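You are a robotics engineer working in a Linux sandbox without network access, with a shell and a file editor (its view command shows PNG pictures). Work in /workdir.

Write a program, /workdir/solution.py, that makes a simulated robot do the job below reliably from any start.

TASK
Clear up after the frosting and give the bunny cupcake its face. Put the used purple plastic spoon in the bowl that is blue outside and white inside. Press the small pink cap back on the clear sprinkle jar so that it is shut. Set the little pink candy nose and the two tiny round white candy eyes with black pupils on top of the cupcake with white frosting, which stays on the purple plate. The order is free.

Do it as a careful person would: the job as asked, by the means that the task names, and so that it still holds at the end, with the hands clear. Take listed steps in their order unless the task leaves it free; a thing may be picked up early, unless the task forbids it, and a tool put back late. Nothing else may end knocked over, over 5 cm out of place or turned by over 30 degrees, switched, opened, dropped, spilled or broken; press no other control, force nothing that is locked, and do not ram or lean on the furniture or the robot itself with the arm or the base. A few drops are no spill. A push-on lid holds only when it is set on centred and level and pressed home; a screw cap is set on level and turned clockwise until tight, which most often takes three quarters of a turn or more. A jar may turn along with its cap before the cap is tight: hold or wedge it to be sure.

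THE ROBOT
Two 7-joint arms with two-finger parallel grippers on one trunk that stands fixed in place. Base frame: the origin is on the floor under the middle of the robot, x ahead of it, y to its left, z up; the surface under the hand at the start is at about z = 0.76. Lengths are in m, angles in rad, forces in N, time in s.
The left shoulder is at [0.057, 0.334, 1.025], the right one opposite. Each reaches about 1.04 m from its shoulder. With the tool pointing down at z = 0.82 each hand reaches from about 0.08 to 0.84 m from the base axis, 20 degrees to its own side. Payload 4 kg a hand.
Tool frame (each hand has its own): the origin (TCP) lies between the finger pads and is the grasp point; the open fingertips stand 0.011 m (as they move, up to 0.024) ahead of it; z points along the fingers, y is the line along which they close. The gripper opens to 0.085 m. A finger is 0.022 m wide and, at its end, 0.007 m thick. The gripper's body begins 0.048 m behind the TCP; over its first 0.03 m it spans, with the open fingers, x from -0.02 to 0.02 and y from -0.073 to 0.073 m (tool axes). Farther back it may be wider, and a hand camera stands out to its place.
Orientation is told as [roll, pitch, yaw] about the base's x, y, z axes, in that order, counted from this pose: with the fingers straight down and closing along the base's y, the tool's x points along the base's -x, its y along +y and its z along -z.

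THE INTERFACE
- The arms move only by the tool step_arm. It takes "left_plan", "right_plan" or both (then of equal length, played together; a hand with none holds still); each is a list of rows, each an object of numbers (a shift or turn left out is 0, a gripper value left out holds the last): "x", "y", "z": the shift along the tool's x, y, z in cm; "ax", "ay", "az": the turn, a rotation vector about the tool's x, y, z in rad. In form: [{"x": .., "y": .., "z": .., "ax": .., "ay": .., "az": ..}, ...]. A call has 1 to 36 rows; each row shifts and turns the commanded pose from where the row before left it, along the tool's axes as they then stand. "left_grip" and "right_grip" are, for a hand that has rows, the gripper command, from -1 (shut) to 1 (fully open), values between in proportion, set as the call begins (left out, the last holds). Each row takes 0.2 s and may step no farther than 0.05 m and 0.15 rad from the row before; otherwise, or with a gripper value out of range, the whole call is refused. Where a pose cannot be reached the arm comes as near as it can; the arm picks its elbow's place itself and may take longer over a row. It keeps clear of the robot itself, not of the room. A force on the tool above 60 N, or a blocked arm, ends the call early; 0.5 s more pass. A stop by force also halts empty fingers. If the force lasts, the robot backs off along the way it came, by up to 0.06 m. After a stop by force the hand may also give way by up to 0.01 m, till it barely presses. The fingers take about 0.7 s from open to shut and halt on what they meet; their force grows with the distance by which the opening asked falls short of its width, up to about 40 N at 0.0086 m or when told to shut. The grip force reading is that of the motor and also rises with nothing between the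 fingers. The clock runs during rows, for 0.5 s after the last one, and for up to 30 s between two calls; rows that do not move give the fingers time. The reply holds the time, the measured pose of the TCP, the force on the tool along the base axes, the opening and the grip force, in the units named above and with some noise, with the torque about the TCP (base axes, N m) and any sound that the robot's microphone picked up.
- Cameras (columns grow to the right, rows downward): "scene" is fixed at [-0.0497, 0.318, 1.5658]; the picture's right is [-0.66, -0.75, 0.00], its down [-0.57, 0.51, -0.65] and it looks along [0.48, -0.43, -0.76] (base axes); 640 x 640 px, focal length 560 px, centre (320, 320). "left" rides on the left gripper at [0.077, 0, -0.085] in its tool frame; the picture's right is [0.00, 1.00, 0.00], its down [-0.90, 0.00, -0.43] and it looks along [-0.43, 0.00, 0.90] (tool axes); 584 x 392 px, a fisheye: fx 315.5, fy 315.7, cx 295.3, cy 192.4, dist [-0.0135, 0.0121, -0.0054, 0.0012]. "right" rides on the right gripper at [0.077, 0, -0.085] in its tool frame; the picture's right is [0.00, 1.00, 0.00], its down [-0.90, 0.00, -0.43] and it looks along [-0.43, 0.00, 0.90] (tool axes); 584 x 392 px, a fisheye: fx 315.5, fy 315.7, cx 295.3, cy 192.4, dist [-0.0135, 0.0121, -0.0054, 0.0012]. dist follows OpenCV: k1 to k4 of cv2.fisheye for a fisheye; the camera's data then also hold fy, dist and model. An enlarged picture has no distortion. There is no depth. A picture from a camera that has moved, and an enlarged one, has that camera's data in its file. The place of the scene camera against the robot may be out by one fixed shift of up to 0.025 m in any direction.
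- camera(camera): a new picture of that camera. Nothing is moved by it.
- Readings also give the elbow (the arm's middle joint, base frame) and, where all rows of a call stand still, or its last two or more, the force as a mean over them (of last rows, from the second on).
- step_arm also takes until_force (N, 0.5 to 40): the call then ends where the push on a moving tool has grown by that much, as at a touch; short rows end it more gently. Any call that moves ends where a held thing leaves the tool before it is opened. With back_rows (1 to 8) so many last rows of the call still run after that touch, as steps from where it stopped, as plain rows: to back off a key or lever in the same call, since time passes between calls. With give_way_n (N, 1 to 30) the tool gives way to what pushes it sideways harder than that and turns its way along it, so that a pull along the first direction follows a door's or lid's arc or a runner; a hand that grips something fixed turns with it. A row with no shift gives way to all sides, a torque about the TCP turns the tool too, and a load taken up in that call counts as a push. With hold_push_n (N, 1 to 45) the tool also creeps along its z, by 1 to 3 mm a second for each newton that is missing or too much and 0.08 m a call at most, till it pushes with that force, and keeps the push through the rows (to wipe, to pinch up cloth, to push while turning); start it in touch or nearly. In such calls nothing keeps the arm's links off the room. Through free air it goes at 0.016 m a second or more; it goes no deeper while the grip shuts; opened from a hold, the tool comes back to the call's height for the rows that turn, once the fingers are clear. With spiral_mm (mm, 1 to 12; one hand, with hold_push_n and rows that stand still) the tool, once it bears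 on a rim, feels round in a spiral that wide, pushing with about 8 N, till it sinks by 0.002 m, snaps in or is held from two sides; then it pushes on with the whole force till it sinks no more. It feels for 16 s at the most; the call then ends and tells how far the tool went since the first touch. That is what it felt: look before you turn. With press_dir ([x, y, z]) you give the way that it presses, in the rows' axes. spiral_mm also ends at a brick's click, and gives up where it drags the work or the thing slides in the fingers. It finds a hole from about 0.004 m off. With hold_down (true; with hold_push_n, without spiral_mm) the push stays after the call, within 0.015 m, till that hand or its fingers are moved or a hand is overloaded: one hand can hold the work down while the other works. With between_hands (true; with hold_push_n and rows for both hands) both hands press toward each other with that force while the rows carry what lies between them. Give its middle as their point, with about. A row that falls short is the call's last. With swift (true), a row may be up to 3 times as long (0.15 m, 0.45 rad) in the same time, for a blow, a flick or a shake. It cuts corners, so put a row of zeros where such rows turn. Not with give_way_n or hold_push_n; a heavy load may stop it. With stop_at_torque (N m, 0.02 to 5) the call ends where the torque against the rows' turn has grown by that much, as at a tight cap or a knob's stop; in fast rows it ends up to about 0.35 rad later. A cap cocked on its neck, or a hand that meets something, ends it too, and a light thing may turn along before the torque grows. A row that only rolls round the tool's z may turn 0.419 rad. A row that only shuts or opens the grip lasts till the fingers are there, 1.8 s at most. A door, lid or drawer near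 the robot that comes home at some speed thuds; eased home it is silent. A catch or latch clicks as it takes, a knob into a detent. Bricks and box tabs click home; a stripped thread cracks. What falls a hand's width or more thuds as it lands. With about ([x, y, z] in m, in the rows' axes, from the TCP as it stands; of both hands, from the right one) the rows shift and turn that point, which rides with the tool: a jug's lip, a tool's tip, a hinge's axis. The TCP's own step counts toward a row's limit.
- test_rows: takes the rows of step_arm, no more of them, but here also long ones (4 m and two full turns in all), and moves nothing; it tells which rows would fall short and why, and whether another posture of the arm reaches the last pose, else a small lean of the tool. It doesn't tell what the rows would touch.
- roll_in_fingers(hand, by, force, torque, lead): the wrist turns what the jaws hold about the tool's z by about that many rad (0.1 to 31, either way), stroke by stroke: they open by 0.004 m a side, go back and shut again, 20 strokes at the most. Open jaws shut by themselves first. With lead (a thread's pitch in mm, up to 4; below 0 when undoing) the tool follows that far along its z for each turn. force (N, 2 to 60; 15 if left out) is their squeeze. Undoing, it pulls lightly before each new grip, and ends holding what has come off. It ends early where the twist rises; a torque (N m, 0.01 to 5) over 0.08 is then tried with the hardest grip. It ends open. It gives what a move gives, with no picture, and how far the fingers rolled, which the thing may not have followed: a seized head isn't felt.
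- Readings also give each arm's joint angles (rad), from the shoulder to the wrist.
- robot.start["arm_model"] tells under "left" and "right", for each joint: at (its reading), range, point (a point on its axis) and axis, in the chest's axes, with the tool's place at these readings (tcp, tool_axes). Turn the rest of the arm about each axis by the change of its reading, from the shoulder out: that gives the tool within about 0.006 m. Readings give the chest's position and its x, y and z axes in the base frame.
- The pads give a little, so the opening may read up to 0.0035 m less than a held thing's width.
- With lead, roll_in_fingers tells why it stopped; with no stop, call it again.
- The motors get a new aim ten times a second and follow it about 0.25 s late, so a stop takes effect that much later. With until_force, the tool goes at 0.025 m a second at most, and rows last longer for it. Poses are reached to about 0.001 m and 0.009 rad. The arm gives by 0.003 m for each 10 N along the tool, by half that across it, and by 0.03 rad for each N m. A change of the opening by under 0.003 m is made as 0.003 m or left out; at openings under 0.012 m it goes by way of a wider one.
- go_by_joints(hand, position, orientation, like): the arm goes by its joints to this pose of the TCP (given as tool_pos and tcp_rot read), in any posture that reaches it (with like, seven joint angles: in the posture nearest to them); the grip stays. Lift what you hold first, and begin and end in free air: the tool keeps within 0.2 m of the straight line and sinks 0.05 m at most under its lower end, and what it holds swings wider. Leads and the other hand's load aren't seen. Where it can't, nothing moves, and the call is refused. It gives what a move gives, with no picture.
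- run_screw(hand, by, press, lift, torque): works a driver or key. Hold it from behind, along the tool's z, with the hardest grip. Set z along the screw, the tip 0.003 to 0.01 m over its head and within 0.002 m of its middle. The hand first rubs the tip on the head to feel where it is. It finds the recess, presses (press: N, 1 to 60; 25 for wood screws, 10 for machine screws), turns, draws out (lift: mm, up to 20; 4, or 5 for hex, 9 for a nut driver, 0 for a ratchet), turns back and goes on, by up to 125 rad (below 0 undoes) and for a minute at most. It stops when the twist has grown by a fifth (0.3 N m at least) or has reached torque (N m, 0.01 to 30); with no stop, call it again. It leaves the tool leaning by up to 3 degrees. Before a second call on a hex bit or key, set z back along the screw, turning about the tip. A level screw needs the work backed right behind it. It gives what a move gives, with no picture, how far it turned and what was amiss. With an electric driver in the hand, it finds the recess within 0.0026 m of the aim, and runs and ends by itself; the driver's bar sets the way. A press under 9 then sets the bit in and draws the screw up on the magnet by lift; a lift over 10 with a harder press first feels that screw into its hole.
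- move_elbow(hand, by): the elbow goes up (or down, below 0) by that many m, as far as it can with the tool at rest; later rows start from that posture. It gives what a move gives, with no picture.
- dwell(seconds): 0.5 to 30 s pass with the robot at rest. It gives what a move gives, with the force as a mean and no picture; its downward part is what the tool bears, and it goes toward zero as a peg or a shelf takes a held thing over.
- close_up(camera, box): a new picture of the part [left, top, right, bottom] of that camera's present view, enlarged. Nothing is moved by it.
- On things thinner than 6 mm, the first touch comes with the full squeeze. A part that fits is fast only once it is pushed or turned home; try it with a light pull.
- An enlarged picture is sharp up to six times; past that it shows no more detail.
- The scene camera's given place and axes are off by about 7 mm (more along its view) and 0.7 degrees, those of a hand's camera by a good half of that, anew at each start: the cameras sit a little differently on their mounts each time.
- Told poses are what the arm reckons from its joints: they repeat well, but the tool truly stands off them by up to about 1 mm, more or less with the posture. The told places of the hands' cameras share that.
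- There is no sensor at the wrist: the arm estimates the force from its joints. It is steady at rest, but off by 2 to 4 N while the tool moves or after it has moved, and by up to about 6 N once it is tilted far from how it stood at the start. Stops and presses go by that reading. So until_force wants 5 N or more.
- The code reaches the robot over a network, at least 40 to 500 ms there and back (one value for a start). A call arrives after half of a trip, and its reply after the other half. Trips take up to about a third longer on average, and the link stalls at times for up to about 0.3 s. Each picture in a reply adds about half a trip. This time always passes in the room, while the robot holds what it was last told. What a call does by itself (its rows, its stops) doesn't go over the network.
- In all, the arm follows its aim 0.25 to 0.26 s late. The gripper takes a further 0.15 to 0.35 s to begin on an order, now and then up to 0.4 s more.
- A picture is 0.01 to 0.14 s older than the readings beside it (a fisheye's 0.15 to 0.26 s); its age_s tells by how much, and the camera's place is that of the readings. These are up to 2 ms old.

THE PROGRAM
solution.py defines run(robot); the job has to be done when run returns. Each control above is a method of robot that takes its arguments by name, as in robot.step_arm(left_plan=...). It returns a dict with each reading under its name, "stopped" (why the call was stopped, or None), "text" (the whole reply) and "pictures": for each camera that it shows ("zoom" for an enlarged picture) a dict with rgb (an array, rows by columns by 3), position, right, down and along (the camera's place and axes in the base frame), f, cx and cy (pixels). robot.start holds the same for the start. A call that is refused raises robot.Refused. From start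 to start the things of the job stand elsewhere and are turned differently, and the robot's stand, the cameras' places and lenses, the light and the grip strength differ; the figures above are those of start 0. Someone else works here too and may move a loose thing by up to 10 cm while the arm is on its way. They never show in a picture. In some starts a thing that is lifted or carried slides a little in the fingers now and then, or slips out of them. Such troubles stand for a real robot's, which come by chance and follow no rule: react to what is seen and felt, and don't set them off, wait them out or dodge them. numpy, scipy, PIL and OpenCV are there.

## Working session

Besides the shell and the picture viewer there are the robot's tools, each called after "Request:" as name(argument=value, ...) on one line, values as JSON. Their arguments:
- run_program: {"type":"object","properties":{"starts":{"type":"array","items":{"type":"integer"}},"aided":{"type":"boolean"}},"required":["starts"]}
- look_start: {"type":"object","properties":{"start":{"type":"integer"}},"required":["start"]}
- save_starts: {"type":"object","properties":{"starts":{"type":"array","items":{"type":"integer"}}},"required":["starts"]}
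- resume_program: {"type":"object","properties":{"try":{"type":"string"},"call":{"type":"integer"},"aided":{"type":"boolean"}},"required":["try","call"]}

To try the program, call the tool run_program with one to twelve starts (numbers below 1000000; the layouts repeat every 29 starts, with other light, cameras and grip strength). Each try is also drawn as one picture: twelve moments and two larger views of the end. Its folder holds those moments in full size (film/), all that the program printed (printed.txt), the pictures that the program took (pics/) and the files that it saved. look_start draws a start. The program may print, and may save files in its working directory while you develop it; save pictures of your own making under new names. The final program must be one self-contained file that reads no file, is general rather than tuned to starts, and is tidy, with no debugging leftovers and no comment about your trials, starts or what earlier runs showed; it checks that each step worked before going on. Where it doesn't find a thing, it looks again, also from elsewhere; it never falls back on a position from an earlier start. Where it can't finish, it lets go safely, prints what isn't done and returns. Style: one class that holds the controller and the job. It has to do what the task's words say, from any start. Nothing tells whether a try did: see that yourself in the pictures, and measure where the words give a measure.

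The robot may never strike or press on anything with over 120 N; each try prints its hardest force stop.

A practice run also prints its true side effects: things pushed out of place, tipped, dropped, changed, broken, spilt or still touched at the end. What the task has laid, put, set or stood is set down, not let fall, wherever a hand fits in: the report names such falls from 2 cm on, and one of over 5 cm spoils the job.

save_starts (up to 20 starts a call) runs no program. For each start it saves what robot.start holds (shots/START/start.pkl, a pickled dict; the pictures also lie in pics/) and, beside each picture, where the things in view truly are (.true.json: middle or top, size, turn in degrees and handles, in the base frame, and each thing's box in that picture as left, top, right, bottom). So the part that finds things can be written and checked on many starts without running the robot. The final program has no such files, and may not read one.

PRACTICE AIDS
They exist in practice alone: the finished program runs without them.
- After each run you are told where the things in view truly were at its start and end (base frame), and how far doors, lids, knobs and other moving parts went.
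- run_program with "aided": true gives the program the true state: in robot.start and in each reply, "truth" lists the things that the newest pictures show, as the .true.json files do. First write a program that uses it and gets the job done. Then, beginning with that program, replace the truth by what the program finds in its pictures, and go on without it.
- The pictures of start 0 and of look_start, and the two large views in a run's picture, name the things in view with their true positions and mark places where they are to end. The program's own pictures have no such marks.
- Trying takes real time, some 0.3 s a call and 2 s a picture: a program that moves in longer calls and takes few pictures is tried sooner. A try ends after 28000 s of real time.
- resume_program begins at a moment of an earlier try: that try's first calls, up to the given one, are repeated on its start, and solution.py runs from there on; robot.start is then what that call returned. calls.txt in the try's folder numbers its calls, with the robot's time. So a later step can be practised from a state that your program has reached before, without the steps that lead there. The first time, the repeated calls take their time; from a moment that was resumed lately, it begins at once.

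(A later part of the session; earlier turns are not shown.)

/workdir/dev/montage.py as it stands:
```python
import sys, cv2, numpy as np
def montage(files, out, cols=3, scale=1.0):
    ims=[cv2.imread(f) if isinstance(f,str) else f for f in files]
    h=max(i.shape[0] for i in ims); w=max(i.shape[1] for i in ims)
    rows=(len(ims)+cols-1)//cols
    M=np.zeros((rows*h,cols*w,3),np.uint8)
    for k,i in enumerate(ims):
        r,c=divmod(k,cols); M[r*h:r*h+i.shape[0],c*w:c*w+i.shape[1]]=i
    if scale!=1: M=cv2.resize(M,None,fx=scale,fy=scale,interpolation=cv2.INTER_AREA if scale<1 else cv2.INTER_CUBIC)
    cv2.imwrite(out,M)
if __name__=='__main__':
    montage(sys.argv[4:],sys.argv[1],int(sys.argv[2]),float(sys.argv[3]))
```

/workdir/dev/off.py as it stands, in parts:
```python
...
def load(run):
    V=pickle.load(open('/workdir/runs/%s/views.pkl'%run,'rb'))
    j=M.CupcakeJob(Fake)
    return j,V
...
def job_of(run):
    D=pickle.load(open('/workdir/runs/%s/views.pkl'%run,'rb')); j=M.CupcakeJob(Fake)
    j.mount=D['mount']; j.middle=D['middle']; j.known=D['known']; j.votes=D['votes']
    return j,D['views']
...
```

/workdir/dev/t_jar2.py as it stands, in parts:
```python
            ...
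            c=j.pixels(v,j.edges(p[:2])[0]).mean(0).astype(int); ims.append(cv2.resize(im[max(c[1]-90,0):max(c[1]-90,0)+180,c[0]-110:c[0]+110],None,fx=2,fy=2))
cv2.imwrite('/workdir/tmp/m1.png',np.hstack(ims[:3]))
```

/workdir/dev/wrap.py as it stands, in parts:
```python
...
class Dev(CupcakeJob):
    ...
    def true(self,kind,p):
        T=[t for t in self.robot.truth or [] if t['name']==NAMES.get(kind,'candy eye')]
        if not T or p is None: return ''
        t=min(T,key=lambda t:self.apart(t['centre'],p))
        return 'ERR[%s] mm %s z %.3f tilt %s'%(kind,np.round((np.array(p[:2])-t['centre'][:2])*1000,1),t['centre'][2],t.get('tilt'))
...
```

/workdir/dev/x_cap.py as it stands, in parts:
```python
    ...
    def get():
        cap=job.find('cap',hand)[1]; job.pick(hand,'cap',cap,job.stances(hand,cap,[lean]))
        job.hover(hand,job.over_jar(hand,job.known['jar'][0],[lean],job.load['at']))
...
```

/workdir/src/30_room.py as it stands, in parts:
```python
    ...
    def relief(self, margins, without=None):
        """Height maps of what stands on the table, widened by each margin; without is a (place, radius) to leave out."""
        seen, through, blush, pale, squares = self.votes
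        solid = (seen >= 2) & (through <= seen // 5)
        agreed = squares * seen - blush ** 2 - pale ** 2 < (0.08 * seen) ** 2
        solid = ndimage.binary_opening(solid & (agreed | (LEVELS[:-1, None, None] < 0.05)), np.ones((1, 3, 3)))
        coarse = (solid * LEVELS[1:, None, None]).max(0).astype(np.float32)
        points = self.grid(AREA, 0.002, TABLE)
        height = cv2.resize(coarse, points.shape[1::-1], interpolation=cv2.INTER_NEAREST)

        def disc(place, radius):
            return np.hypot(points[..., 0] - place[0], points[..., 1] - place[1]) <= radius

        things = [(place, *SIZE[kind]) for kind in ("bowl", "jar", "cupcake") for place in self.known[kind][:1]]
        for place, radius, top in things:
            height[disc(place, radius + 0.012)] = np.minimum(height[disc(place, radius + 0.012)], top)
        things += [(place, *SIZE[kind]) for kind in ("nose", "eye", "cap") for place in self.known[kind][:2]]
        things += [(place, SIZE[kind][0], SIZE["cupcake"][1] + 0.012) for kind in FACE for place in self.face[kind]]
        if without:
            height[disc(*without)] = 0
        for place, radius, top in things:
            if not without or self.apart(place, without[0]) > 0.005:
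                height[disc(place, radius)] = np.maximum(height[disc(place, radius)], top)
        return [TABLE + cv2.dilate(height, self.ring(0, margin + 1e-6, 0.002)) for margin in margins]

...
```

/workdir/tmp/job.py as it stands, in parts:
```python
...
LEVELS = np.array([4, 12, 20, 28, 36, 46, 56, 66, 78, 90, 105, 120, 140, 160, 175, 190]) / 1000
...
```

```bash
cd /workdir; cat src/50_job* src/90_run*; cat dev/build.sh dev/wrap.py
```

```text
    # ---------------------------------------------------------------- taking and letting go

    def load_place(self):
        place, turn = self.pose(self.load["hand"])
        return place + turn @ self.load["at"]

    def lose(self):
        """Notes that the load has left the hand, and over which place."""
        if self.load:
            self.known[self.load["kind"]].insert(0, self.load_place())
        self.load = None

    def forget(self, kind, *places):
        self.known[kind] = [other for other in self.known[kind] if all(self.apart(other, place) > 0.011 for place in places)]

    def on_plate(self, place, margin=0.0):
        return any(self.apart(place, cake) < 0.1 + margin for cake in self.known["cupcake"][:1])

    def bears(self, hand):
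        return self.state[hand + "_grasp_force"] > 4

    def grasp(self, hand, kind, pose, asked):
        """Comes down till the fingertips touch beside a thing, and shuts them."""
        opening = GRIPS[kind][0]
        self.move(hand, pose + (SIZE[kind][1] + 0.006) * RAISED, pace=0.015, width=opening)
        self.lower(hand, pose + 0.007 * RAISED)
        self.settle(hand, pose + 0.007 * RAISED)
        if not self.touch(hand, 0.014) or self.where(hand)[2] > pose[2] + (0.0065 if self.on_plate(pose) else 0.003):
            raise RuntimeError("the fingers did not come down beside the %s" % kind)
        if kind not in FACE:
            self.shift(hand, (self.reach(asked + 0.004) - self.reach(opening) + 0.001) * UP, 0.005)
        self.grip(hand, asked)
        if kind == "nose" and not self.bears(hand):  # it may stand on its edge
            self.grip(hand, 0.002)

    def take_up(self, hand, kind, place):
        """Notes where the thing just gripped lies in the tool frame."""
        (radius, height), (tcp, turn) = SIZE[kind], self.pose(hand)
        angles = np.linspace(0, 2 * PI, 24)
        outline = radius * np.column_stack([np.cos(angles), np.sin(angles), 0 * angles])
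        if kind == "spoon":
            outline = np.outer(np.linspace(-radius, radius, 24), self.spoon_way)
        self.load = {"hand": hand, "kind": kind, "home": self.where(hand), "at": (place - tcp) @ turn,
                     "shape": (place - tcp + outline - height / 2 * UP) @ turn}
        self.forget(kind, place)

    def pick(self, hand, kind, place, stances):
        """Takes a thing from the table in the best of these stances, and sees that it came along."""
        opening, asked, look = GRIPS[kind]

        def pose_at(place, yaw, lean):
            return self.holding(np.append(place[:2], TABLE), yaw, lean, self.tips(hand, kind, lean))

        stances = [stance for stance in stances if not abs(np.sin(stance[0] - self.shunned)) < 0.4] or stances
        floor = 0.05 if self.on_plate(place) and kind in FACE else min(SIZE[kind][0], 0.03) + 0.006
        pose = self.best_pose(hand, [pose_at(place, *stance) for stance in stances], opening, (place, floor))
        self.hover(hand, self.in_reach(hand, pose + look * RAISED), 0.06 if kind == "spoon" else opening)
        seen = self.measure(hand, kind, place)
        if seen is None or self.apart(seen, place) > 0.01:
            raise RuntimeError("the %s has been moved" % kind)
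        self.shunned = pose[3]
        for tighter in (0, 0.0001, 0.0002, 0.0003):
            place = seen
            self.grasp(hand, kind, pose_at(place, *pose[3:]), asked - tighter)
            self.take_up(hand, kind, place)
            self.rise(hand, look if kind in FACE else 0.014, pace=0.005)
            if kind not in FACE or self.bears(hand) or (seen := self.measure(hand, kind, place)) is None:
                self.check_load()
                self.shunned = np.nan
                return
            self.lose()
        raise RuntimeError("the %s stays on the table" % kind)

    def check_load(self, view=None):
        """Feels that the load is still between the fingers, and sees where a cap sits in them."""
        hand, kind = self.load["hand"], self.load["kind"]
        if kind != "eye" and not self.bears(hand) and self.width(hand) < GRIPS[kind][1] + 0.002:
            self.lose()
            raise RuntimeError("the %s is not between the fingers" % kind)
        if kind == "cap":
            (place, turn), guess = self.pose(hand), self.load_place()
            seen = self.measure_cap(view or self.zoom(hand, guess, 0.05), guess)
            if seen is None:
                raise RuntimeError("the cap does not sit right in the fingers")
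            self.load["at"] = (seen - place) @ turn

    def let_go(self, hand, opening, by):
        self.load = None
        self.grip(hand, opening)
        self.rise(hand, by, pace=0.01)

    def put_back(self, home):
        """Sets the load down where the hand has this pose."""
        hand, kind = self.load["hand"], self.load["kind"]
        if self.apart(self.where(hand), home) > 0.005:
            self.travel(hand, home + 0.02 * RAISED)
        if not self.move(hand, home + 0.006 * RAISED, pace=0.005, until_force=9):
            self.touch(hand, 0.007)
        self.lose()
        self.let_go(hand, GRIPS[kind][0], 0.02)

    def recover(self):
        """Leaves both hands empty, upright and in free air."""
        for last in (False, False, True):
            try:
                if self.load:
                    here = self.where(self.load["hand"])
                    self.put_back(here + (self.load["home"] - here) * (RAISED if last else 1))
                for hand in HANDS:
                    if self.where(hand)[2] < 0.9:
                        self.let_go(hand, self.width(hand) + 0.008, 0.905 - self.where(hand)[2])
                    if abs(self.where(hand)[4]) > 0.3:
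                        self.travel(hand, self.where(hand) * UPRIGHT)
                return
            except (RuntimeError, self.robot.Refused) as trouble:
                print("While backing off:", trouble)

    def bring_over(self, hand, kind, plan, above):
        """Holds the load above the pose that plan gives for a thing's place, anew if the thing was moved meanwhile."""
        before = None
        for _ in range(4):
            place = self.known[kind][0]
            pose = plan(place)
            self.hover(hand, pose + above * RAISED)
            if any(other is not None and self.apart(other, place) < 0.012
                   for other in (before, self.measure(hand, kind, place))):
                self.check_load()
                return pose
            before = place
            self.find(kind, hand)
        raise RuntimeError("the place of the %s could not be measured" % kind)

    # ---------------------------------------------------------------- the job

    def over_jar(self, hand, jar, leans, offset):
        """The best pose that holds a point of the tool a little over the jar's mouth."""
        poses = [self.holding(jar + 0.022 * UP, yaw, lean, offset) for yaw, lean in self.stances(hand, jar, leans)]
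        return self.best_pose(hand, poses, GRIPS["cap"][0], (jar, 0.04))

    def sight_jar(self, hand):
        """Measures the jar from close over it, and in the same picture a held cap. Tells whether the jar was there."""
        view = self.zoom(hand, self.known["jar"][0], 0.06)
        jar = self.measure_jar(view, self.known["jar"][0], 0.012)
        if jar is not None:
            self.known["jar"][0] = jar
            if self.load:
                self.check_load(view)
        return jar is not None

    def hook_cap(self, hand, jar):
        """Hooks the tilted cap over the jar's neck, draws the neck into it, levels it and lowers it.

        Tells whether it went down over the neck."""
        yaw, lean = self.where(hand)[3:]
        sign = np.copysign(1, self.turn(yaw)[:, 0] @ (jar - self.shoulder(hand)))
        start, *path = (self.holding(jar + self.turn(yaw) @ [sign * ahead, 0, -height], yaw, lean + sign * tilt, self.load["at"])
                        for ahead, height, tilt in HOOK)
        self.move(hand, start, pace=0.005)
        self.settle(hand, start)
        for pose in path:
            self.move(hand, pose, pace=0.0012, rest=1, until_force=6)
        return self.touch(hand, 0.012, force=6) and self.load_place()[2] < jar[2] - 0.0005

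    def set_cap(self, hand):
        for _ in range(3):
            above = self.over_jar(hand, self.known["jar"][0], [self.load["home"][4]], self.load["at"])
            self.hover(hand, above)
            if self.sight_jar(hand):
                break
            self.find("jar", hand)
        else:
            raise RuntimeError("the jar's place could not be measured")
        if not self.hook_cap(hand, self.known["jar"][0]):
            self.rise(hand, 0.025, pace=0.005)
            raise RuntimeError("the cap did not go over the jar's neck")
        self.lose()
        self.let_go(hand, GRIPS["cap"][0], 0.027)

    def press_cap(self, hand, lean):
        """Presses straight down on the cap with the fingertips, ever harder, till it is heard to snap home."""
        if not self.sight_jar(hand):
            self.find("jar", hand)
        jar = self.known["jar"][0]
        corner = np.array([-0.011 * np.sign(lean) * (abs(lean) > 0.03), self.middle[hand], self.reach(0.02)])
        if self.where(hand)[2] > jar[2] + 0.06:
            self.hover(hand, self.over_jar(hand, jar, [lean], corner), 0.02)
        self.move(hand, self.holding(jar + 0.014 * UP, self.where(hand)[3], lean, corner), pace=0.01, width=0.02)
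        free = np.array(self.state[hand + "_force"])
        if not self.touch(hand, 0.017, force=6):
            raise RuntimeError("the cap is not on the jar")
        spot = self.pose(hand)[0]
        for _ in range(20):
            push, drift = self.state[hand + "_force"] - free, self.pose(hand)[0] - spot
            if self.snapped or push[2] > 46 or np.hypot(*drift[:2]) > 0.004:
                break
            way = np.clip(push / 6700 - 0.7 * drift, -0.001, 0.001)
            self.shift(hand, np.append(way[:2], -min(10, 51 - push[2]) / 3300), 0.0012, rest=1)
        self.rise(hand, 0.03, pace=0.01, width=0.026)

    def shut_jar(self):
        hand, jar = self.find("jar", partner="cap")
        lean = self.over_jar(hand, jar, (0, 0.07, 0.13, 0.2, 0.28), np.array([0, 0, 0.017]))[4]
        self.snapped = False
        if self.amount(self.zoom(hand, jar, 0.05), "pink", jar + 0.004 * UP, 0.02) < 0.7:
            cap = self.find("cap", hand)[1]
            self.pick(hand, "cap", cap, self.stances(hand, cap, [lean]))
            self.set_cap(hand)
        self.press_cap(hand, lean)
        if not self.snapped:
            raise RuntimeError("the cap did not snap home")
        self.finished.add("cap")

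    def read_face(self, hand=None):
        """Looks from above which candies lie on the cupcake."""
        hand, cake = self.find("cupcake", hand)
        top = np.append(cake[:2], TABLE + SIZE["cupcake"][1] + 0.001)
        view = self.zoom(hand, top, 0.05)
        self.face = {part: self.candies(view, part, top, 0.036) for part in FACE}
        self.face["eye"] += [cake + way for way in self.blanks if all(self.apart(cake + way, eye) > 0.008 for eye in self.face["eye"])]
        self.finished -= set(FACE)
        self.finished |= {part for part in FACE if len(self.face[part]) >= len(FACE[part])}

    def search_plate(self, hand, kind):
        """Looks from all sides for a candy that has fallen on the plate, where the cupcake may hide it."""
        cake = self.known["cupcake"][0] * [1, 1, 0] + (TABLE + 0.0055) * UP
        least, most = self.yaws(hand, cake)
        for bearing in np.linspace(least - 0.25, most + 0.25, 5):
            outward, yaw = self.turn(bearing)[:, 0], np.clip(bearing, least + 0.25, most - 0.25)
            self.travel(hand, self.holding(cake + 0.125 * outward + 0.2 * UP, yaw, 0, CAMERA), 0.085)
            view = self.zoom(hand, cake + 0.055 * outward, 0.06)
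            for place in self.candies(view, kind, cake + 0.055 * outward, 0.05):
                if not self.covered(view, place) and self.apart(place, cake) > 0.027:
                    self.known[kind].insert(0, place)
                    return self.uncover(hand, place)

    def uncover(self, hand, place):
        """Eases the cupcake along its plate where it leaves the fingers no room at a fallen candy."""
        cake, gap = self.known["cupcake"][0], self.apart(place, self.known["cupcake"][0])
        if gap < 0.055:
            way = (cake - place) * [1, 1, 0] / gap
            start = cake * [1, 1, 0] - 0.058 * way + (TABLE + 0.022) * UP
            poses = [self.holding(start, np.arctan2(way[1], way[0]) + PI * half, 0, [0, 0, self.reach(0.02)]) for half in range(-2, 4)]
            self.hover(hand, self.best_pose(hand, poses, 0.02, (start, 0.03)), 0.02)
            self.shift(hand, (0.07 - gap) * way, 0.002, until_force=5)
            self.shift(hand, -0.008 * way, 0.004)
            self.rise(hand, 0.045)
            self.known["cupcake"][0] = cake + (0.06 - gap) * way
            self.read_face(hand)

    def free_slot(self, cake, kind):
        """The free place on the frosting that suits a part best, for a face that is turned as its nose lies."""
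        points = self.grid(self.around(cake, 0.021), 0.001, TABLE + SIZE["cupcake"][1] + SIZE[kind][1] / 2 + 0.0015)
        points = points[np.linalg.norm((points - cake)[..., :2], axis=-1) < 0.0215]
        nose = self.face["nose"][0] - cake if self.face["nose"] else (1, 0)
        slots = cake + Rotation.from_rotvec(np.arctan2(nose[1], nose[0]) * UP).apply(FACE[kind])
        cost = np.linalg.norm((points - slots[:, None])[..., :2], axis=-1).min(0)
        for other in sum(self.face.values(), []):
            cost += 3 * np.maximum(0.021 - np.linalg.norm((points - other)[:, :2], axis=1), 0)
        return points[np.argmin(cost)]

    def add_candy(self, kind):
        def plan(cake):
            slot, stances = self.free_slot(cake, kind), self.stances(hand, cake, [self.load["home"][4]])
            return self.best_pose(hand, [self.holding(slot, *stance, self.load["at"]) for stance in stances], 0.016, (cake, 0.04))

        count = len(self.face[kind])
        lost = [place for place in self.known[kind][:1] if place[2] > TABLE + 0.03 and self.on_plate(place, 0.04)]
        if lost or not any(self.face.values()):
            hand = self.hand_for(*self.known["cupcake"][:1] or [SHOULDER])
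            self.read_face(hand)
            if len(self.face[kind]) > count:
                return self.forget(kind, *lost)
            if lost:
                self.search_plate(hand, kind)
        hand, place = self.find(kind, partner="cupcake")
        self.pick(hand, kind, place, self.stances(hand, place))
        self.known[kind].append(place)
        pose = self.bring_over(hand, "cupcake", plan, 0.018)
        self.lower(hand, pose)
        if kind == "eye" and self.overturned:
            self.blanks.append(self.load_place() - self.known["cupcake"][0])
        self.lose()
        self.let_go(hand, self.width(hand) + 0.006, 0.02)
        self.read_face(hand)
        if len(self.face[kind]) <= count:
            raise RuntimeError("the %s is not seen on the cupcake" % kind)
        self.forget(kind, place, self.known[kind][0])

    def stow_spoon(self):
        """Lays the spoon into the bowl head first, leaning as it will come to rest."""
        def plan(bowl):
            low = np.append(bowl[:2], TABLE + 0.046)
            poses = [self.holding(low - 0.027 * head * self.turn(yaw)[:, 0], yaw, lean, self.load["at"])
                     for yaw, lean in self.stances(hand, bowl, [-0.52 * head])]
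            return self.best_pose(hand, poses, 0.03, (bowl, SIZE["bowl"][0] + 0.015))

        hand = self.find("bowl", partner="spoon")[0]
        spoon = self.find("spoon", hand)[1]
        heading = np.arctan2(self.spoon_way[1], self.spoon_way[0])
        self.pick(hand, "spoon", spoon, [(heading + PI * half, 0) for half in range(-2, 4)])
        head = self.spoon_way @ self.pose(hand)[1][:, 0]
        pose = self.bring_over(hand, "bowl", plan, 0.075)
        self.lower(hand, pose + 0.022 * RAISED)
        self.touch(hand, 0.035, pace=0.002)
        self.lose()
        self.let_go(hand, 0.03, 0.09)
        self.move(hand, self.where(hand) * UPRIGHT, rest=0)
        bowl = self.known["bowl"][0]
        if self.amount(self.peer(hand, "bowl", bowl), "violet", np.append(bowl[:2], TABLE + 0.04), 0.06) < 0.04:
            raise RuntimeError("the spoon is not seen in the bowl")
        self.finished.add("spoon")

    def attempt(self, name, step):
        try:
            if self.votes is None:
                self.survey()
            step()
            self.swing = 0.0
        except (RuntimeError, self.robot.Refused) as trouble:
            print("At the %s: %s" % (name, trouble))
            self.swing = 1.2 - min(self.swing, 1.2)
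            self.recover()

    def run(self):
        steps = {"cap": (self.shut_jar, "the jar is not shut"),
                 "nose": (lambda: self.add_candy("nose"), "the nose is not on the cupcake"),
                 "eye": (lambda: self.add_candy("eye"), "an eye is not on the cupcake"),
                 "spoon": (self.stow_spoon, "the spoon is not in the bowl")}
        tries = {"cap": 5, "nose": 6, "eye": 8, "spoon": 4}
        while todo := [name for name in steps if name not in self.finished and tries[name]]:
            tries[todo[0]] -= 1
            self.attempt(todo[0], steps[todo[0]][0])
        self.attempt("end", lambda: [self.park(hand) for hand in HANDS])
        for name, (_, undone) in steps.items():
            if name not in self.finished:
                print("Not done:", undone)


def run(robot):
    CupcakeJob(robot).run()
#!/bin/bash
# build.sh final | dev [extra.py]
cd /workdir
if [ "$1" = final ]; then cat src/[0-9]*.py > solution.py; else cat src/[0-8]*.py dev/wrap.py $2 > solution.py; fi
python3 -c "import ast;ast.parse(open('solution.py').read())" && wc -l solution.py


# ======== development wrapper
import pickle, time, traceback
NAMES={'cap':'jar cap','jar':'sprinkle jar','bowl':'cereal bowl','cupcake':'frosted cupcake','nose':'candy nose','eye':'candy eye','spoon':'plastic spoon'}
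def fmt(x):
    if isinstance(x,np.ndarray): return '['+' '.join('%.4f'%v for v in x.ravel()[:6])+']'
    if isinstance(x,(float,np.floating)): return '%.4f'%x
    if isinstance(x,dict): return '{..}'
    if isinstance(x,(list,tuple)): return '('+', '.join(fmt(v) for v in x[:4])+(' ..' if len(x)>4 else '')+')'
    return str(x)
class Spy:
    def __init__(s,robot):
        s.r=robot; s.start=robot.start if 'left' in (robot.start.get('pictures') or {}) and 'right' in robot.start['pictures'] else dict(robot.start,pictures={h:robot.camera(camera=h)['pictures'][h] for h in HANDS}); s.Refused=robot.Refused; s.n=0; s.f=open('log.txt','w'); s.truth=robot.start.get('truth'); s.depth=0; s.seen={}
    def log(s,*a): print('  '*s.depth+' '.join(fmt(x) for x in a),file=s.f,flush=True)
    def __getattr__(s,name):
        def call(**k):
            s.n+=1
            rep=getattr(s.r,name)(**k)
            if rep.get('pictures') and rep.get('truth') is not None: s.truth=rep['truth']
            if 'left_tool_pos' in rep:
                extra=[l[:110] for l in rep['text'].split('\n') if not l.startswith(('left_','right_','chest','time_s','truth','left joints','right joints'))]
                for h in HANDS:
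                    if h+'_plan' in k or k.get('hand')==h:
                        s.log('#%d'%s.n,h[0],'t%.1f'%rep['time_s'],'n%d'%len(k.get(h+'_plan',[])),np.array(rep[h+'_tool_pos']),'F',rep[h+'_force'].__repr__(),'w',rep[h+'_width'],'g%.1f'%rep[h+'_grasp_force'],*extra)
            return rep
        return call
class Dev(CupcakeJob):
    views=[]
    def picture(self,hand,reply):
        v=super().picture(hand,reply)
        keep={k:x for k,x in v.items() if not(isinstance(x,np.ndarray) and x.ndim==2 and x.shape[0]>10)}
        keep.update(truth=reply.get('truth'),call=self.robot.n,tag='/'.join(self.stack),load=dict(self.load) if self.load else None)
        self.views.append(keep); self.robot.log('#%d'%self.robot.n,'VIEW',len(self.views)-1)
        return v
    def true(self,kind,p):
        T=[t for t in self.robot.truth or [] if t['name']==NAMES.get(kind,'candy eye')]
        if not T or p is None: return ''
        t=min(T,key=lambda t:self.apart(t['centre'],p))
        return 'ERR[%s] mm %s z %.3f tilt %s'%(kind,np.round((np.array(p[:2])-t['centre'][:2])*1000,1),t['centre'][2],t.get('tilt'))
def spy(name,after=None):
    base=getattr(CupcakeJob,name)
    def f(self,*a,**k):
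        r=self.robot; name in ('fit_edges','best_pose','amount','measure_jar','measure_cap','candies') or r.log('>',name,*[x for x in a if not isinstance(x,dict) and not callable(x) and not(isinstance(x,list) and len(x)>4)]); r.depth+=1; self.stack.append(name); t=time.process_time()
        try: out=base(self,*a,**k)
        except Exception as e:
            r.log('!!',type(e).__name__,str(e)[:150]); raise
        finally: r.depth-=1; self.stack.pop()
        if after: r.log('<',name,out,*after(self,out,*a),'cpu%.1f'%(time.process_time()-t))
        return out
    setattr(Dev,name,f)
Dev.stack=[]
for n in ('find','pick','put_back','recover','set_cap','press_cap','shut_jar','add_candy','lose','let_go','hook_cap','search_plate','uncover','peer','grasp','retake_cap','bring_over','check_load'):
    if hasattr(CupcakeJob,n): spy(n)
spy('survey',lambda s,o:['middle',s.middle['left'],s.middle['right']]+['\n      %s %s %s'%(k,fmt(v),'') for k,v in s.known.items()])
spy('measure',lambda s,o,h,kind,*a:[s.true(kind,o)])
spy('measure_jar',lambda s,o,*a:[s.true('jar',o)])
spy('measure_cap',lambda s,o,*a:[s.true('cap',o)])
spy('candies',lambda s,o,v,kind,*a:[s.true(kind,p) for p in o])
spy('read_face',lambda s,o,*a:[{k:len(v) for k,v in s.face.items()}.__repr__()])
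spy('stow_spoon')
spy('amount',lambda s,o,*a:[])
spy('fit_edges',lambda s,o,*a:[])
spy('best_pose',lambda s,o,*a:[])
def run(robot):
    job=Dev(Spy(robot))
    try: MAIN(job)
    except Exception: print('CRASH',traceback.format_exc().strip().split('\n')[-1]); job.robot.log(traceback.format_exc())
    finally:
        pickle.dump(dict(views=job.views,mount=job.mount,gain=job.gain,middle=job.middle,known=job.known,votes=job.votes),open('views.pkl','wb'))
def MAIN(job): job.run()
```

```bash
cd /workdir; ls dev; cat dev/off.py; ls; ls runs 2>/dev/null | tail -30; cat dev/lg.sh; cat dev/sum.py
```

```text
aided1.py
build.sh
core.py
geo.py
helpers.py
lg.sh
montage.py
off.py
runs.txt
showviews.py
sum.py
sv.py
t_cal.py
t_candy.py
t_col.py
t_col2.py
t_crop.py
t_det.py
t_dim.py
t_fe.py
t_fing.py
t_hover.py
t_jar.py
t_jar2.py
t_lab.py
t_lay.py
t_map.py
t_ov.py
t_over.py
t_rebase.py
t_rel.py
t_seat.py
t_slide.py
t_tab.py
t_wb.py
wrap.py
x_cap.py
x_eye.py
x_nose.py
import sys,pickle,glob,time,importlib.util,numpy as np,cv2
sys.path.insert(0,'/workdir/dev')
from montage import montage
def load_code():
    src=''.join(open(f).read() for f in sorted(glob.glob('/workdir/src/[0-8]*.py')))
    src=src.replace('        while score.max() > 0.5','        self.fit=[round(float(score.max()),2)]\n        while score.max() > 0.5')
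    open('/workdir/tmp/job.py','w').write(src)
    spec=importlib.util.spec_from_file_location('job','/workdir/tmp/job.py'); m=importlib.util.module_from_spec(spec); spec.loader.exec_module(m); return m
M=load_code()
class Fake: 
    start=pickle.load(open('/workdir/shots/0/start.pkl','rb'))
RUNS=['005_start29','005_start3','005_start12']+['011_start%d'%i for i in (31,4,34,35,7,11,42,44)]
def load(run):
    V=pickle.load(open('/workdir/runs/%s/views.pkl'%run,'rb'))
    j=M.CupcakeJob(Fake)
    return j,V
def truth(V,name):
    out=[]
    for v in V:
        for t in v.get('truth') or []:
            if t['name']==name and all(np.linalg.norm(np.array(t['centre'])-o['centre'])>0.004 for o in out): out.append(t)
    return out
def ready(run):
    j,V=load(run); j.mount=pickle.load(open('/workdir/tmp/cal.pkl','rb'))[run]
    S=[v for v in V if v['tag']=='survey' or (run.startswith('005') and 'dist' in v and v['hand']!='scene')]
    for v in S:
        v['clear']=j.clear_mask(v)
        if hasattr(j,'prepare'): j.prepare(v)
    j.views=S
    return j,S,V
def job_of(run):
    D=pickle.load(open('/workdir/runs/%s/views.pkl'%run,'rb')); j=M.CupcakeJob(Fake)
    j.mount=D['mount']; j.middle=D['middle']; j.known=D['known']; j.votes=D['votes']
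    return j,D['views']
def near(v,name,p):
    T=[t for t in v['truth'] or [] if t['name']==name]
    return min(T,key=lambda t:np.hypot(t['centre'][0]-p[0],t['centre'][1]-p[1])) if T else None
def draw(j,v,im,pts,col=(0,255,0)):
    for p in j.pixels(v,np.asarray(pts).reshape(-1,3)): cv2.circle(im,(int(p[0]*16),int(p[1]*16)),14,col,-1,cv2.LINE_AA,4)

def strip(v): return {k:x for k,x in v.items() if not(isinstance(x,np.ndarray) and x.ndim==2 and x.shape[0]>10)}
def dataset(name):
    """calibrated job + views; the first ten (or tagged) are the survey"""
    import os
    f='/workdir/tmp/ds_%s.pkl'%name
    j=M.CupcakeJob(Fake)
    if not os.path.exists(f):
        D=pickle.load(open('/workdir/runs/%s/views.pkl'%name,'rb'))
        if isinstance(D,dict) and 'gain' in D: j.mount,j.gain,V=D['mount'],D['gain'],D['views']; S=list(range(10))
        else:
            V=D['views'] if isinstance(D,dict) else [v for v in D if v['hand']!='scene']
            S=list(range(10)) if isinstance(D,dict) else [i for i,v in enumerate(V) if v['tag']=='survey' or (name.startswith('005') and 'dist' in v)]
            for v in V: v['position']=v['tool'][0]+j.axes(v)@j.lens[v['hand']]['from_tcp']
            j.calibrate([j.prepare(V[i]) for i in S])
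        pickle.dump((j.mount,j.gain,[strip(v) for v in V],S),open(f,'wb'))
    j.mount,j.gain,V,S=pickle.load(open(f,'rb'))
    return j,[V[i] for i in S],V
ALL=RUNS+['013_start%d'%s for s in (1,29,4,13)]
dev
pics
runs
shots
solution.py
src
start0
tmp
011_start7
012_start29
013_start1
013_start13
013_start29
013_start4
014_start29
014_start5
014_start6
015_start13
015_start2
015_start29
015_start9
016_start30
016_start36
016_start39
016_start4
016_start40
016_start41
016_start45
016_start46
017_start13
017_start29
017_start39
018_start13
018_start30
019_start13
019_start30
020_start13
020_start39
#!/bin/bash
# lg.sh run pattern
sed -e 's/\(left\|right\) joints allow a turn about the tool.s z of: \[[^]]*\]//g' -e 's/^ *//' /workdir/runs/$1/log.txt | grep -E "$2" | cut -c1-${3:-170}
import sys,glob,re,pickle,numpy as np
for d in sorted(glob.glob('/workdir/runs/%s_start*'%sys.argv[1]),key=lambda d:int(d.split('start')[1])):
    L=[l.strip() for l in open(d+'/log.txt')]
    g=[l.split()[3] for l in L if l.startswith('> grasp')]
    snap=[re.search(r'F \[[^]]*\]',l).group(0) for l in L if 'heard: snap' in l]
    heard=[l.split()[0]+' '+l[l.index('heard'):][:40] for l in L if 'heard' in l and 'snap' not in l]
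    print(d.split('/')[-1],'grasps',{k:g.count(k) for k in dict.fromkeys(g)},'surveys',sum(l.startswith('> survey') for l in L),'peers',sum(l.startswith('> peer') for l in L),snap,heard,[l.split()[4] for l in L if l.startswith('< stow')])
```

```bash
cd /workdir/dev; cat > t_rel2.py <<'EOF'
from off import *
from scipy import ndimage
runs=sys.argv[1:]
ims=[]
def colour(h):
    im=cv2.applyColorMap(np.clip((h-0.76)/0.2*255,0,255).astype(np.uint8),cv2.COLORMAP_TURBO)
    return im[::-1,::-1,::-1].copy()
for r in runs:
    j,V=job_of(r)
    im=colour(j.relief([0.002])[0]); cv2.putText(im,r,(5,15),0,0.5,(255,255,255)); ims.append(im)
w=2
rows=[np.hstack(ims[i:i+w]) for i in range(0,len(ims),w)]
cv2.imwrite('/workdir/tmp/m1.png',np.vstack(rows)[...,::-1])
EOF
python3 - <<'EOF'
import re
p='/workdir/src/30_room.py'
s=open(p).read()
old="""        coarse = (solid * LEVELS[1:, None, None]).max(0).astype(np.float32)
"""
new="""        for level in range(2, len(solid)):  # nothing floats
            solid[level] &= ndimage.binary_dilation(solid[level - 2:level].any(0), iterations=2)
        coarse = (solid * LEVELS[1:, None, None]).max(0).astype(np.float32)
"""
assert old in s
open(p,'w').write(s.replace(old,new))
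EOF
python3 t_rel2.py 020_start39 016_start41 016_start46 016_start36 016_start40 016_start45
```

```text
(no output)
```

View /workdir/tmp/m1.png

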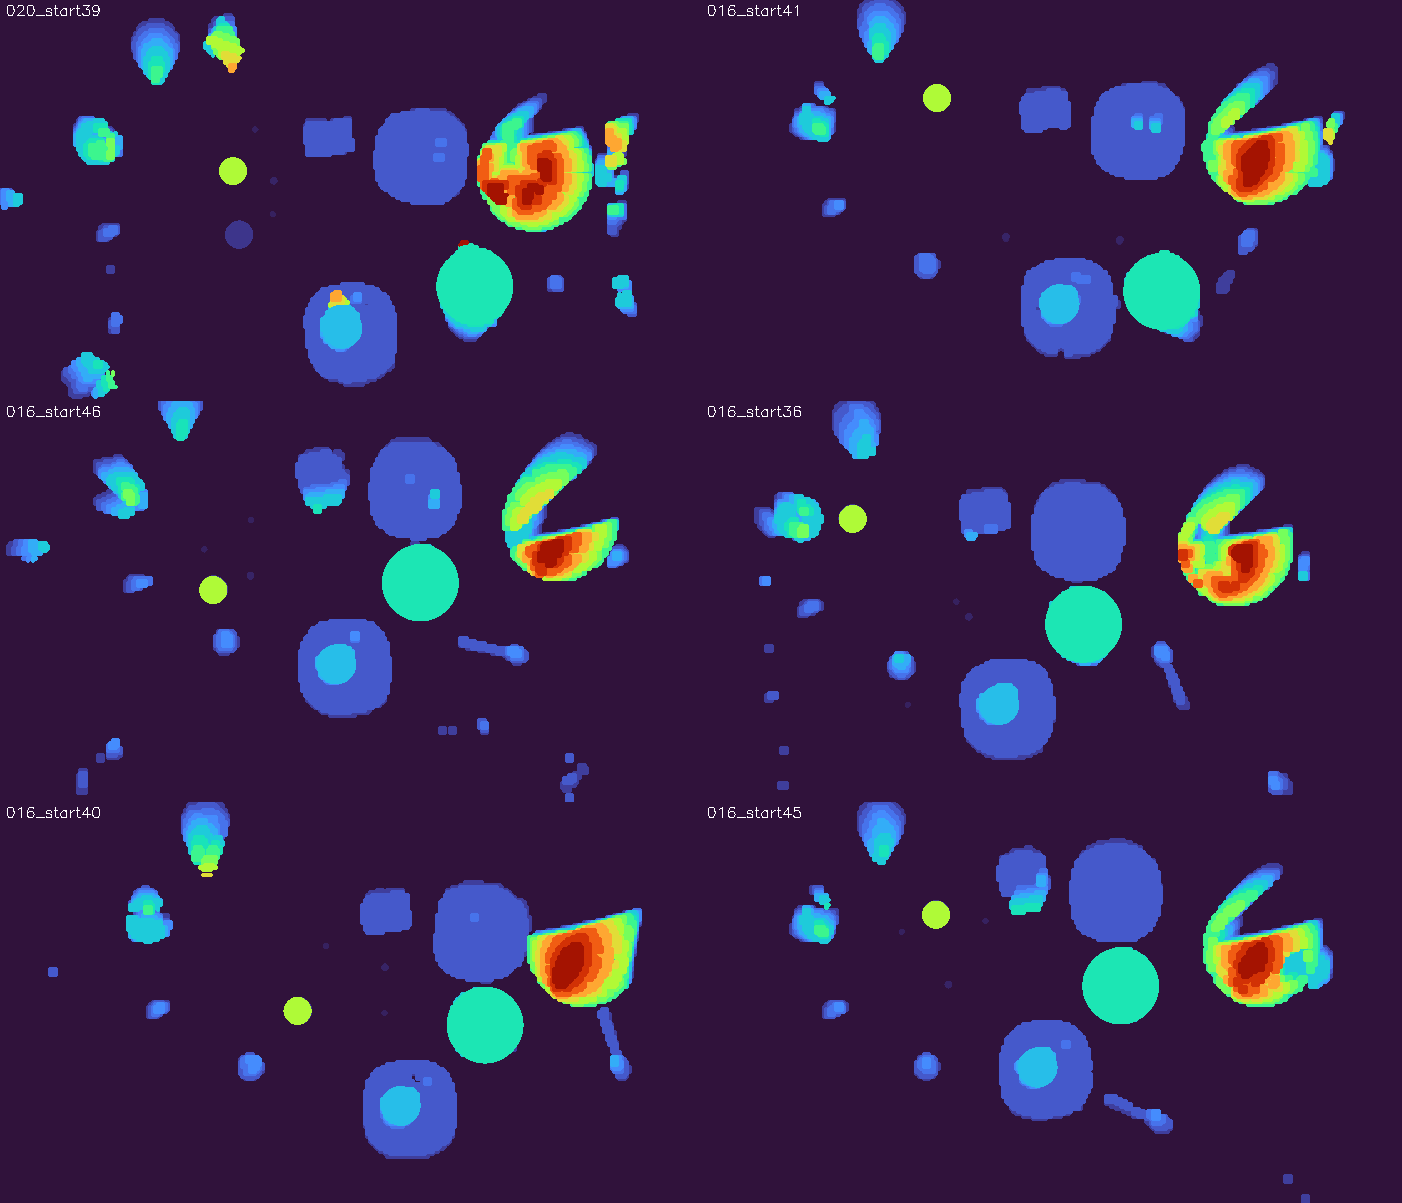

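View /workdir/start0/pics/000_scene.png

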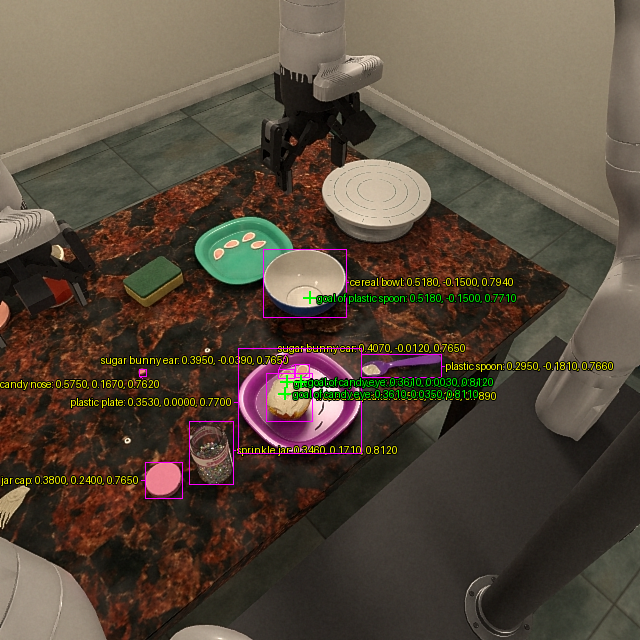

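```bash
cd /workdir; python3 - <<'EOF'
import json
d=json.load(open('shots/0/pics/000_scene.true.json'))
d=d if isinstance(d,list) else d.get('things',d)
for t in d: print({k:v for k,v in t.items() if k!='box'})
EOF
```

```text
{'name': 'plastic spoon', 'centre': [0.295, -0.181, 0.766], 'size': [0.145, 0.032, 0.012], 'yaw': 63.0, 'tilt': 0, 'foot_top_z': [0.76, 0.772]}
{'name': 'cereal bowl', 'centre': [0.518, -0.15, 0.794], 'size': [0.15, 0.148, 0.068], 'yaw': 90.0, 'tilt': 0, 'foot_top_z': [0.76, 0.828]}
{'name': 'sprinkle jar', 'centre': [0.346, 0.171, 0.812], 'size': [0.052, 0.052, 0.104], 'yaw': -173.0, 'tilt': 0, 'foot_top_z': [0.76, 0.864]}
{'name': 'candy nose', 'centre': [0.575, 0.167, 0.762], 'size': [0.012, 0.012, 0.005], 'yaw': 112.0, 'tilt': 0, 'foot_top_z': [0.76, 0.765]}
{'name': 'frosted cupcake', 'centre': [0.355, 0.019, 0.789], 'corners': [[0.325, 0.042, 0.796], [0.341, -0.014, 0.796], [0.388, -0.006, 0.792], [0.368, 0.055, 0.795]], 'top_z': 0.811}
{'name': 'golden syrup bottle flip lid', 'centre': [0.57, 0.5, 0.931], 'handles': [[0.59, 0.507, 0.928]], 'moves': 'turns', 'axis': [0.34, -0.94, 0.0], 'pivot': [0.552, 0.494, 0.927], 'now': -0.0, 'shut_open': [0.0, 150.0]}
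{'name': 'jar cap', 'centre': [0.38, 0.24, 0.765], 'size': [0.054, 0.054, 0.01], 'yaw': 90.0, 'tilt': 0, 'foot_top_z': [0.76, 0.77]}
{'name': 'golden syrup bottle', 'centre': [0.57, 0.5, 0.843], 'size': [0.072, 0.046, 0.166], 'yaw': 110.0, 'tilt': 0, 'foot_top_z': [0.76, 0.926]}
{'name': 'sugar bunny ear', 'centre': [0.395, -0.039, 0.765], 'size': [0.035, 0.022, 0.004], 'yaw': 114.0, 'tilt': 0, 'foot_top_z': [0.763, 0.767]}
{'name': 'sugar bunny ear', 'centre': [0.407, -0.012, 0.765], 'size': [0.035, 0.022, 0.004], 'yaw': 98.0, 'tilt': 0, 'foot_top_z': [0.763, 0.767]}
{'name': 'liquorice whisker', 'centre': [0.331, -0.043, 0.764], 'size': [0.025, 0.005, 0.003], 'yaw': 150.0, 'tilt': 0, 'foot_top_z': [0.763, 0.766]}
{'name': 'plastic plate', 'centre': [0.353, 0.0, 0.77], 'size': [0.184, 0.184, 0.019], 'yaw': 93.0, 'tilt': 0, 'foot_top_z': [0.76, 0.779]}
{'name': 'plastic spoon', 'centre': [0.413, 0.475, 0.766], 'size': [0.145, 0.032, 0.012], 'yaw': -174.0, 'tilt': 0, 'foot_top_z': [0.76, 0.772]}
{'name': 'liquorice whisker', 'centre': [0.319, -0.018, 0.764], 'size': [0.025, 0.005, 0.003], 'yaw': 120.0, 'tilt': 0, 'foot_top_z': [0.763, 0.766]}
{'name': 'liquorice whisker', 'centre': [0.298, 0.006, 0.764], 'size': [0.019, 0.007, 0.003], 'yaw': 90.0, 'tilt': 0, 'foot_top_z': [0.763, 0.766]}
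{'name': 'ramekin', 'centre': [0.675, 0.445, 0.783], 'size': [0.09, 0.088, 0.046], 'yaw': 90.0, 'tilt': 0, 'foot_top_z': [0.76, 0.806]}
```

```bash
cd /workdir/dev; cat > t_rel2.py <<'EOF'
from off import *
from scipy import ndimage
runs=sys.argv[1:]
ims=[]
def colour(h):
    im=cv2.applyColorMap(np.clip((h-0.76)/0.2*255,0,255).astype(np.uint8),cv2.COLORMAP_TURBO)
    return im[::-1,::-1,::-1].copy()
for r in runs:
    j,V=job_of(r)
    H=j.relief([0.002])[0]
    im=colour(H); cv2.putText(im,r,(5,15),0,0.5,(255,255,255)); ims.append(im)
    seen={}
    for v in V[:10]:
        for t in v['truth'] or []:
            if 'size' in t and t['size'][2]>0.025: seen[t['name']]=t
    for n,t in seen.items():
        c=t['centre']; p=(int((0.64-c[1])/0.002),int((0.96-c[0])/0.002))
        cv2.circle(im,p,int(t['size'][0]/0.004),(255,255,255),1); cv2.putText(im,'%s %d'%(n.split()[-1],t['size'][2]*1000),(p[0]-20,p[1]-int(t['size'][0]/0.004)-3),0,0.4,(255,255,255))
w=2
rows=[np.hstack(ims[i:i+w]) for i in range(0,len(ims),w)]
cv2.imwrite('/workdir/tmp/m1.png',np.vstack(rows)[...,::-1])
EOF
python3 t_rel2.py 020_start39 016_start41 016_start46 016_start36 016_start40 016_start45
```

```text
(no output)
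```

View /workdir/tmp/m1.png

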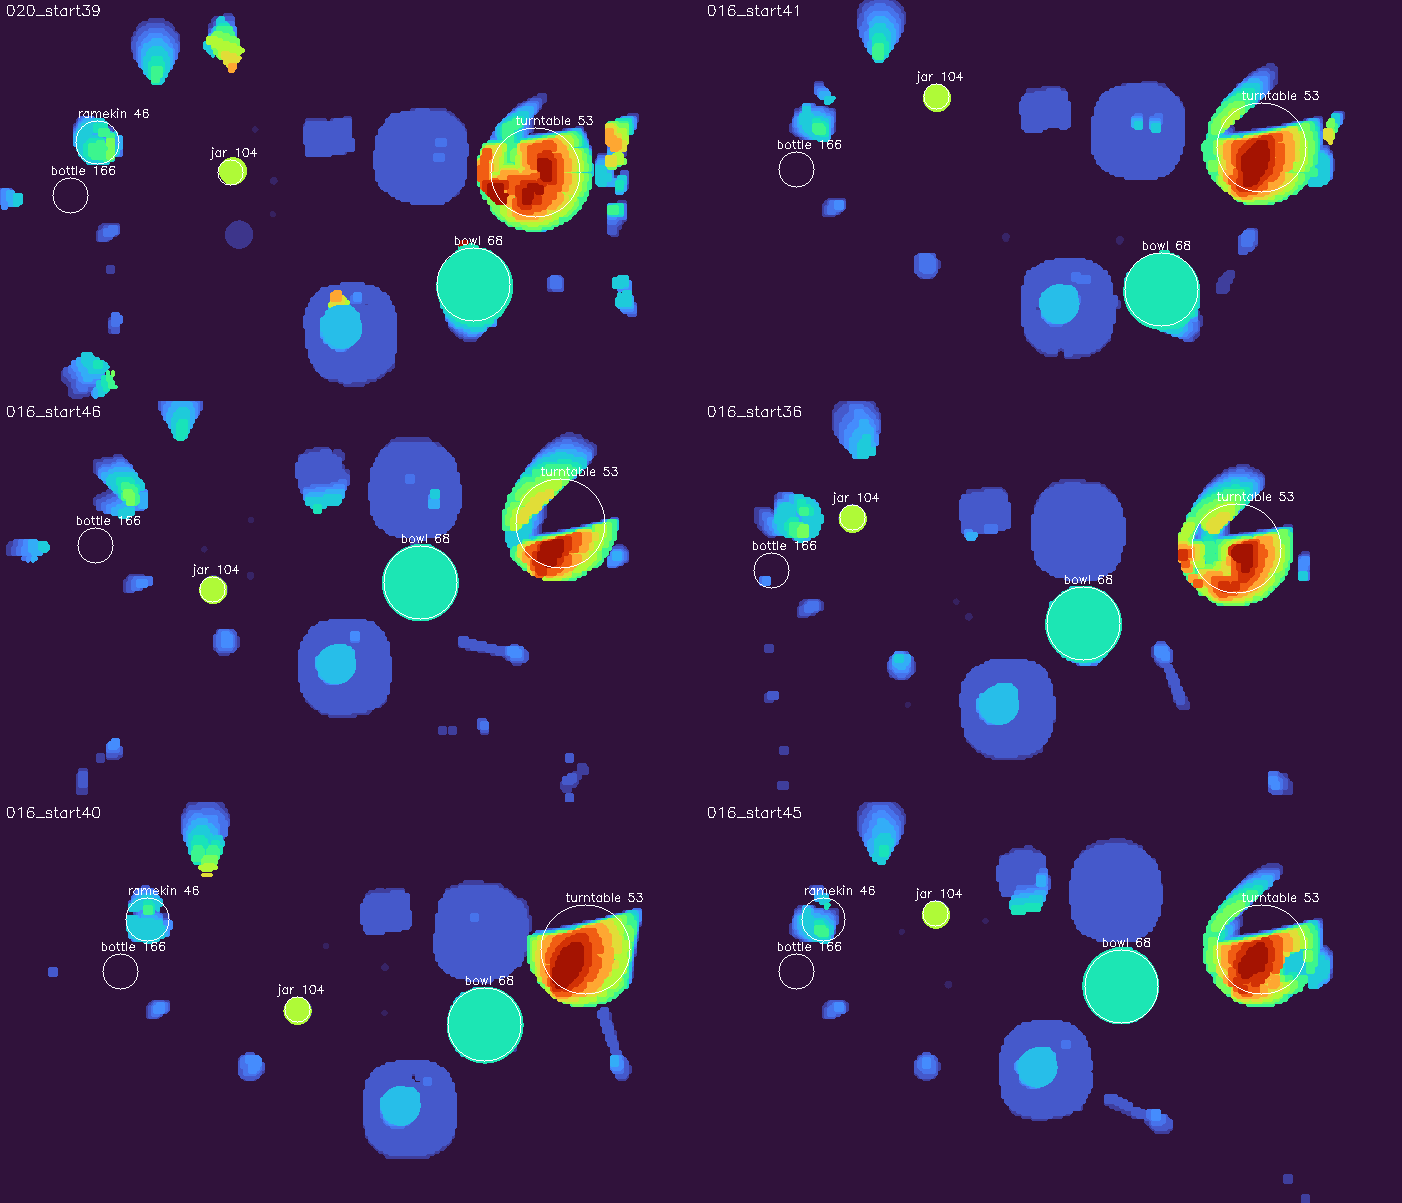

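```bash
cd /workdir/dev; cp ../src/30_room.py ../tmp/30_room.new; python3 - <<'EOF'
p='/workdir/src/30_room.py'
s=open(p).read()
new="""        for level in range(2, len(solid)):  # nothing floats
            solid[level] &= ndimage.binary_dilation(solid[level - 2:level].any(0), iterations=2)
"""
open(p,'w').write(s.replace(new,''))
EOF
python3 t_rel2.py 020_start39 016_start41 016_start46 016_start36 016_start40 016_start45
```

```text
(no output)
```

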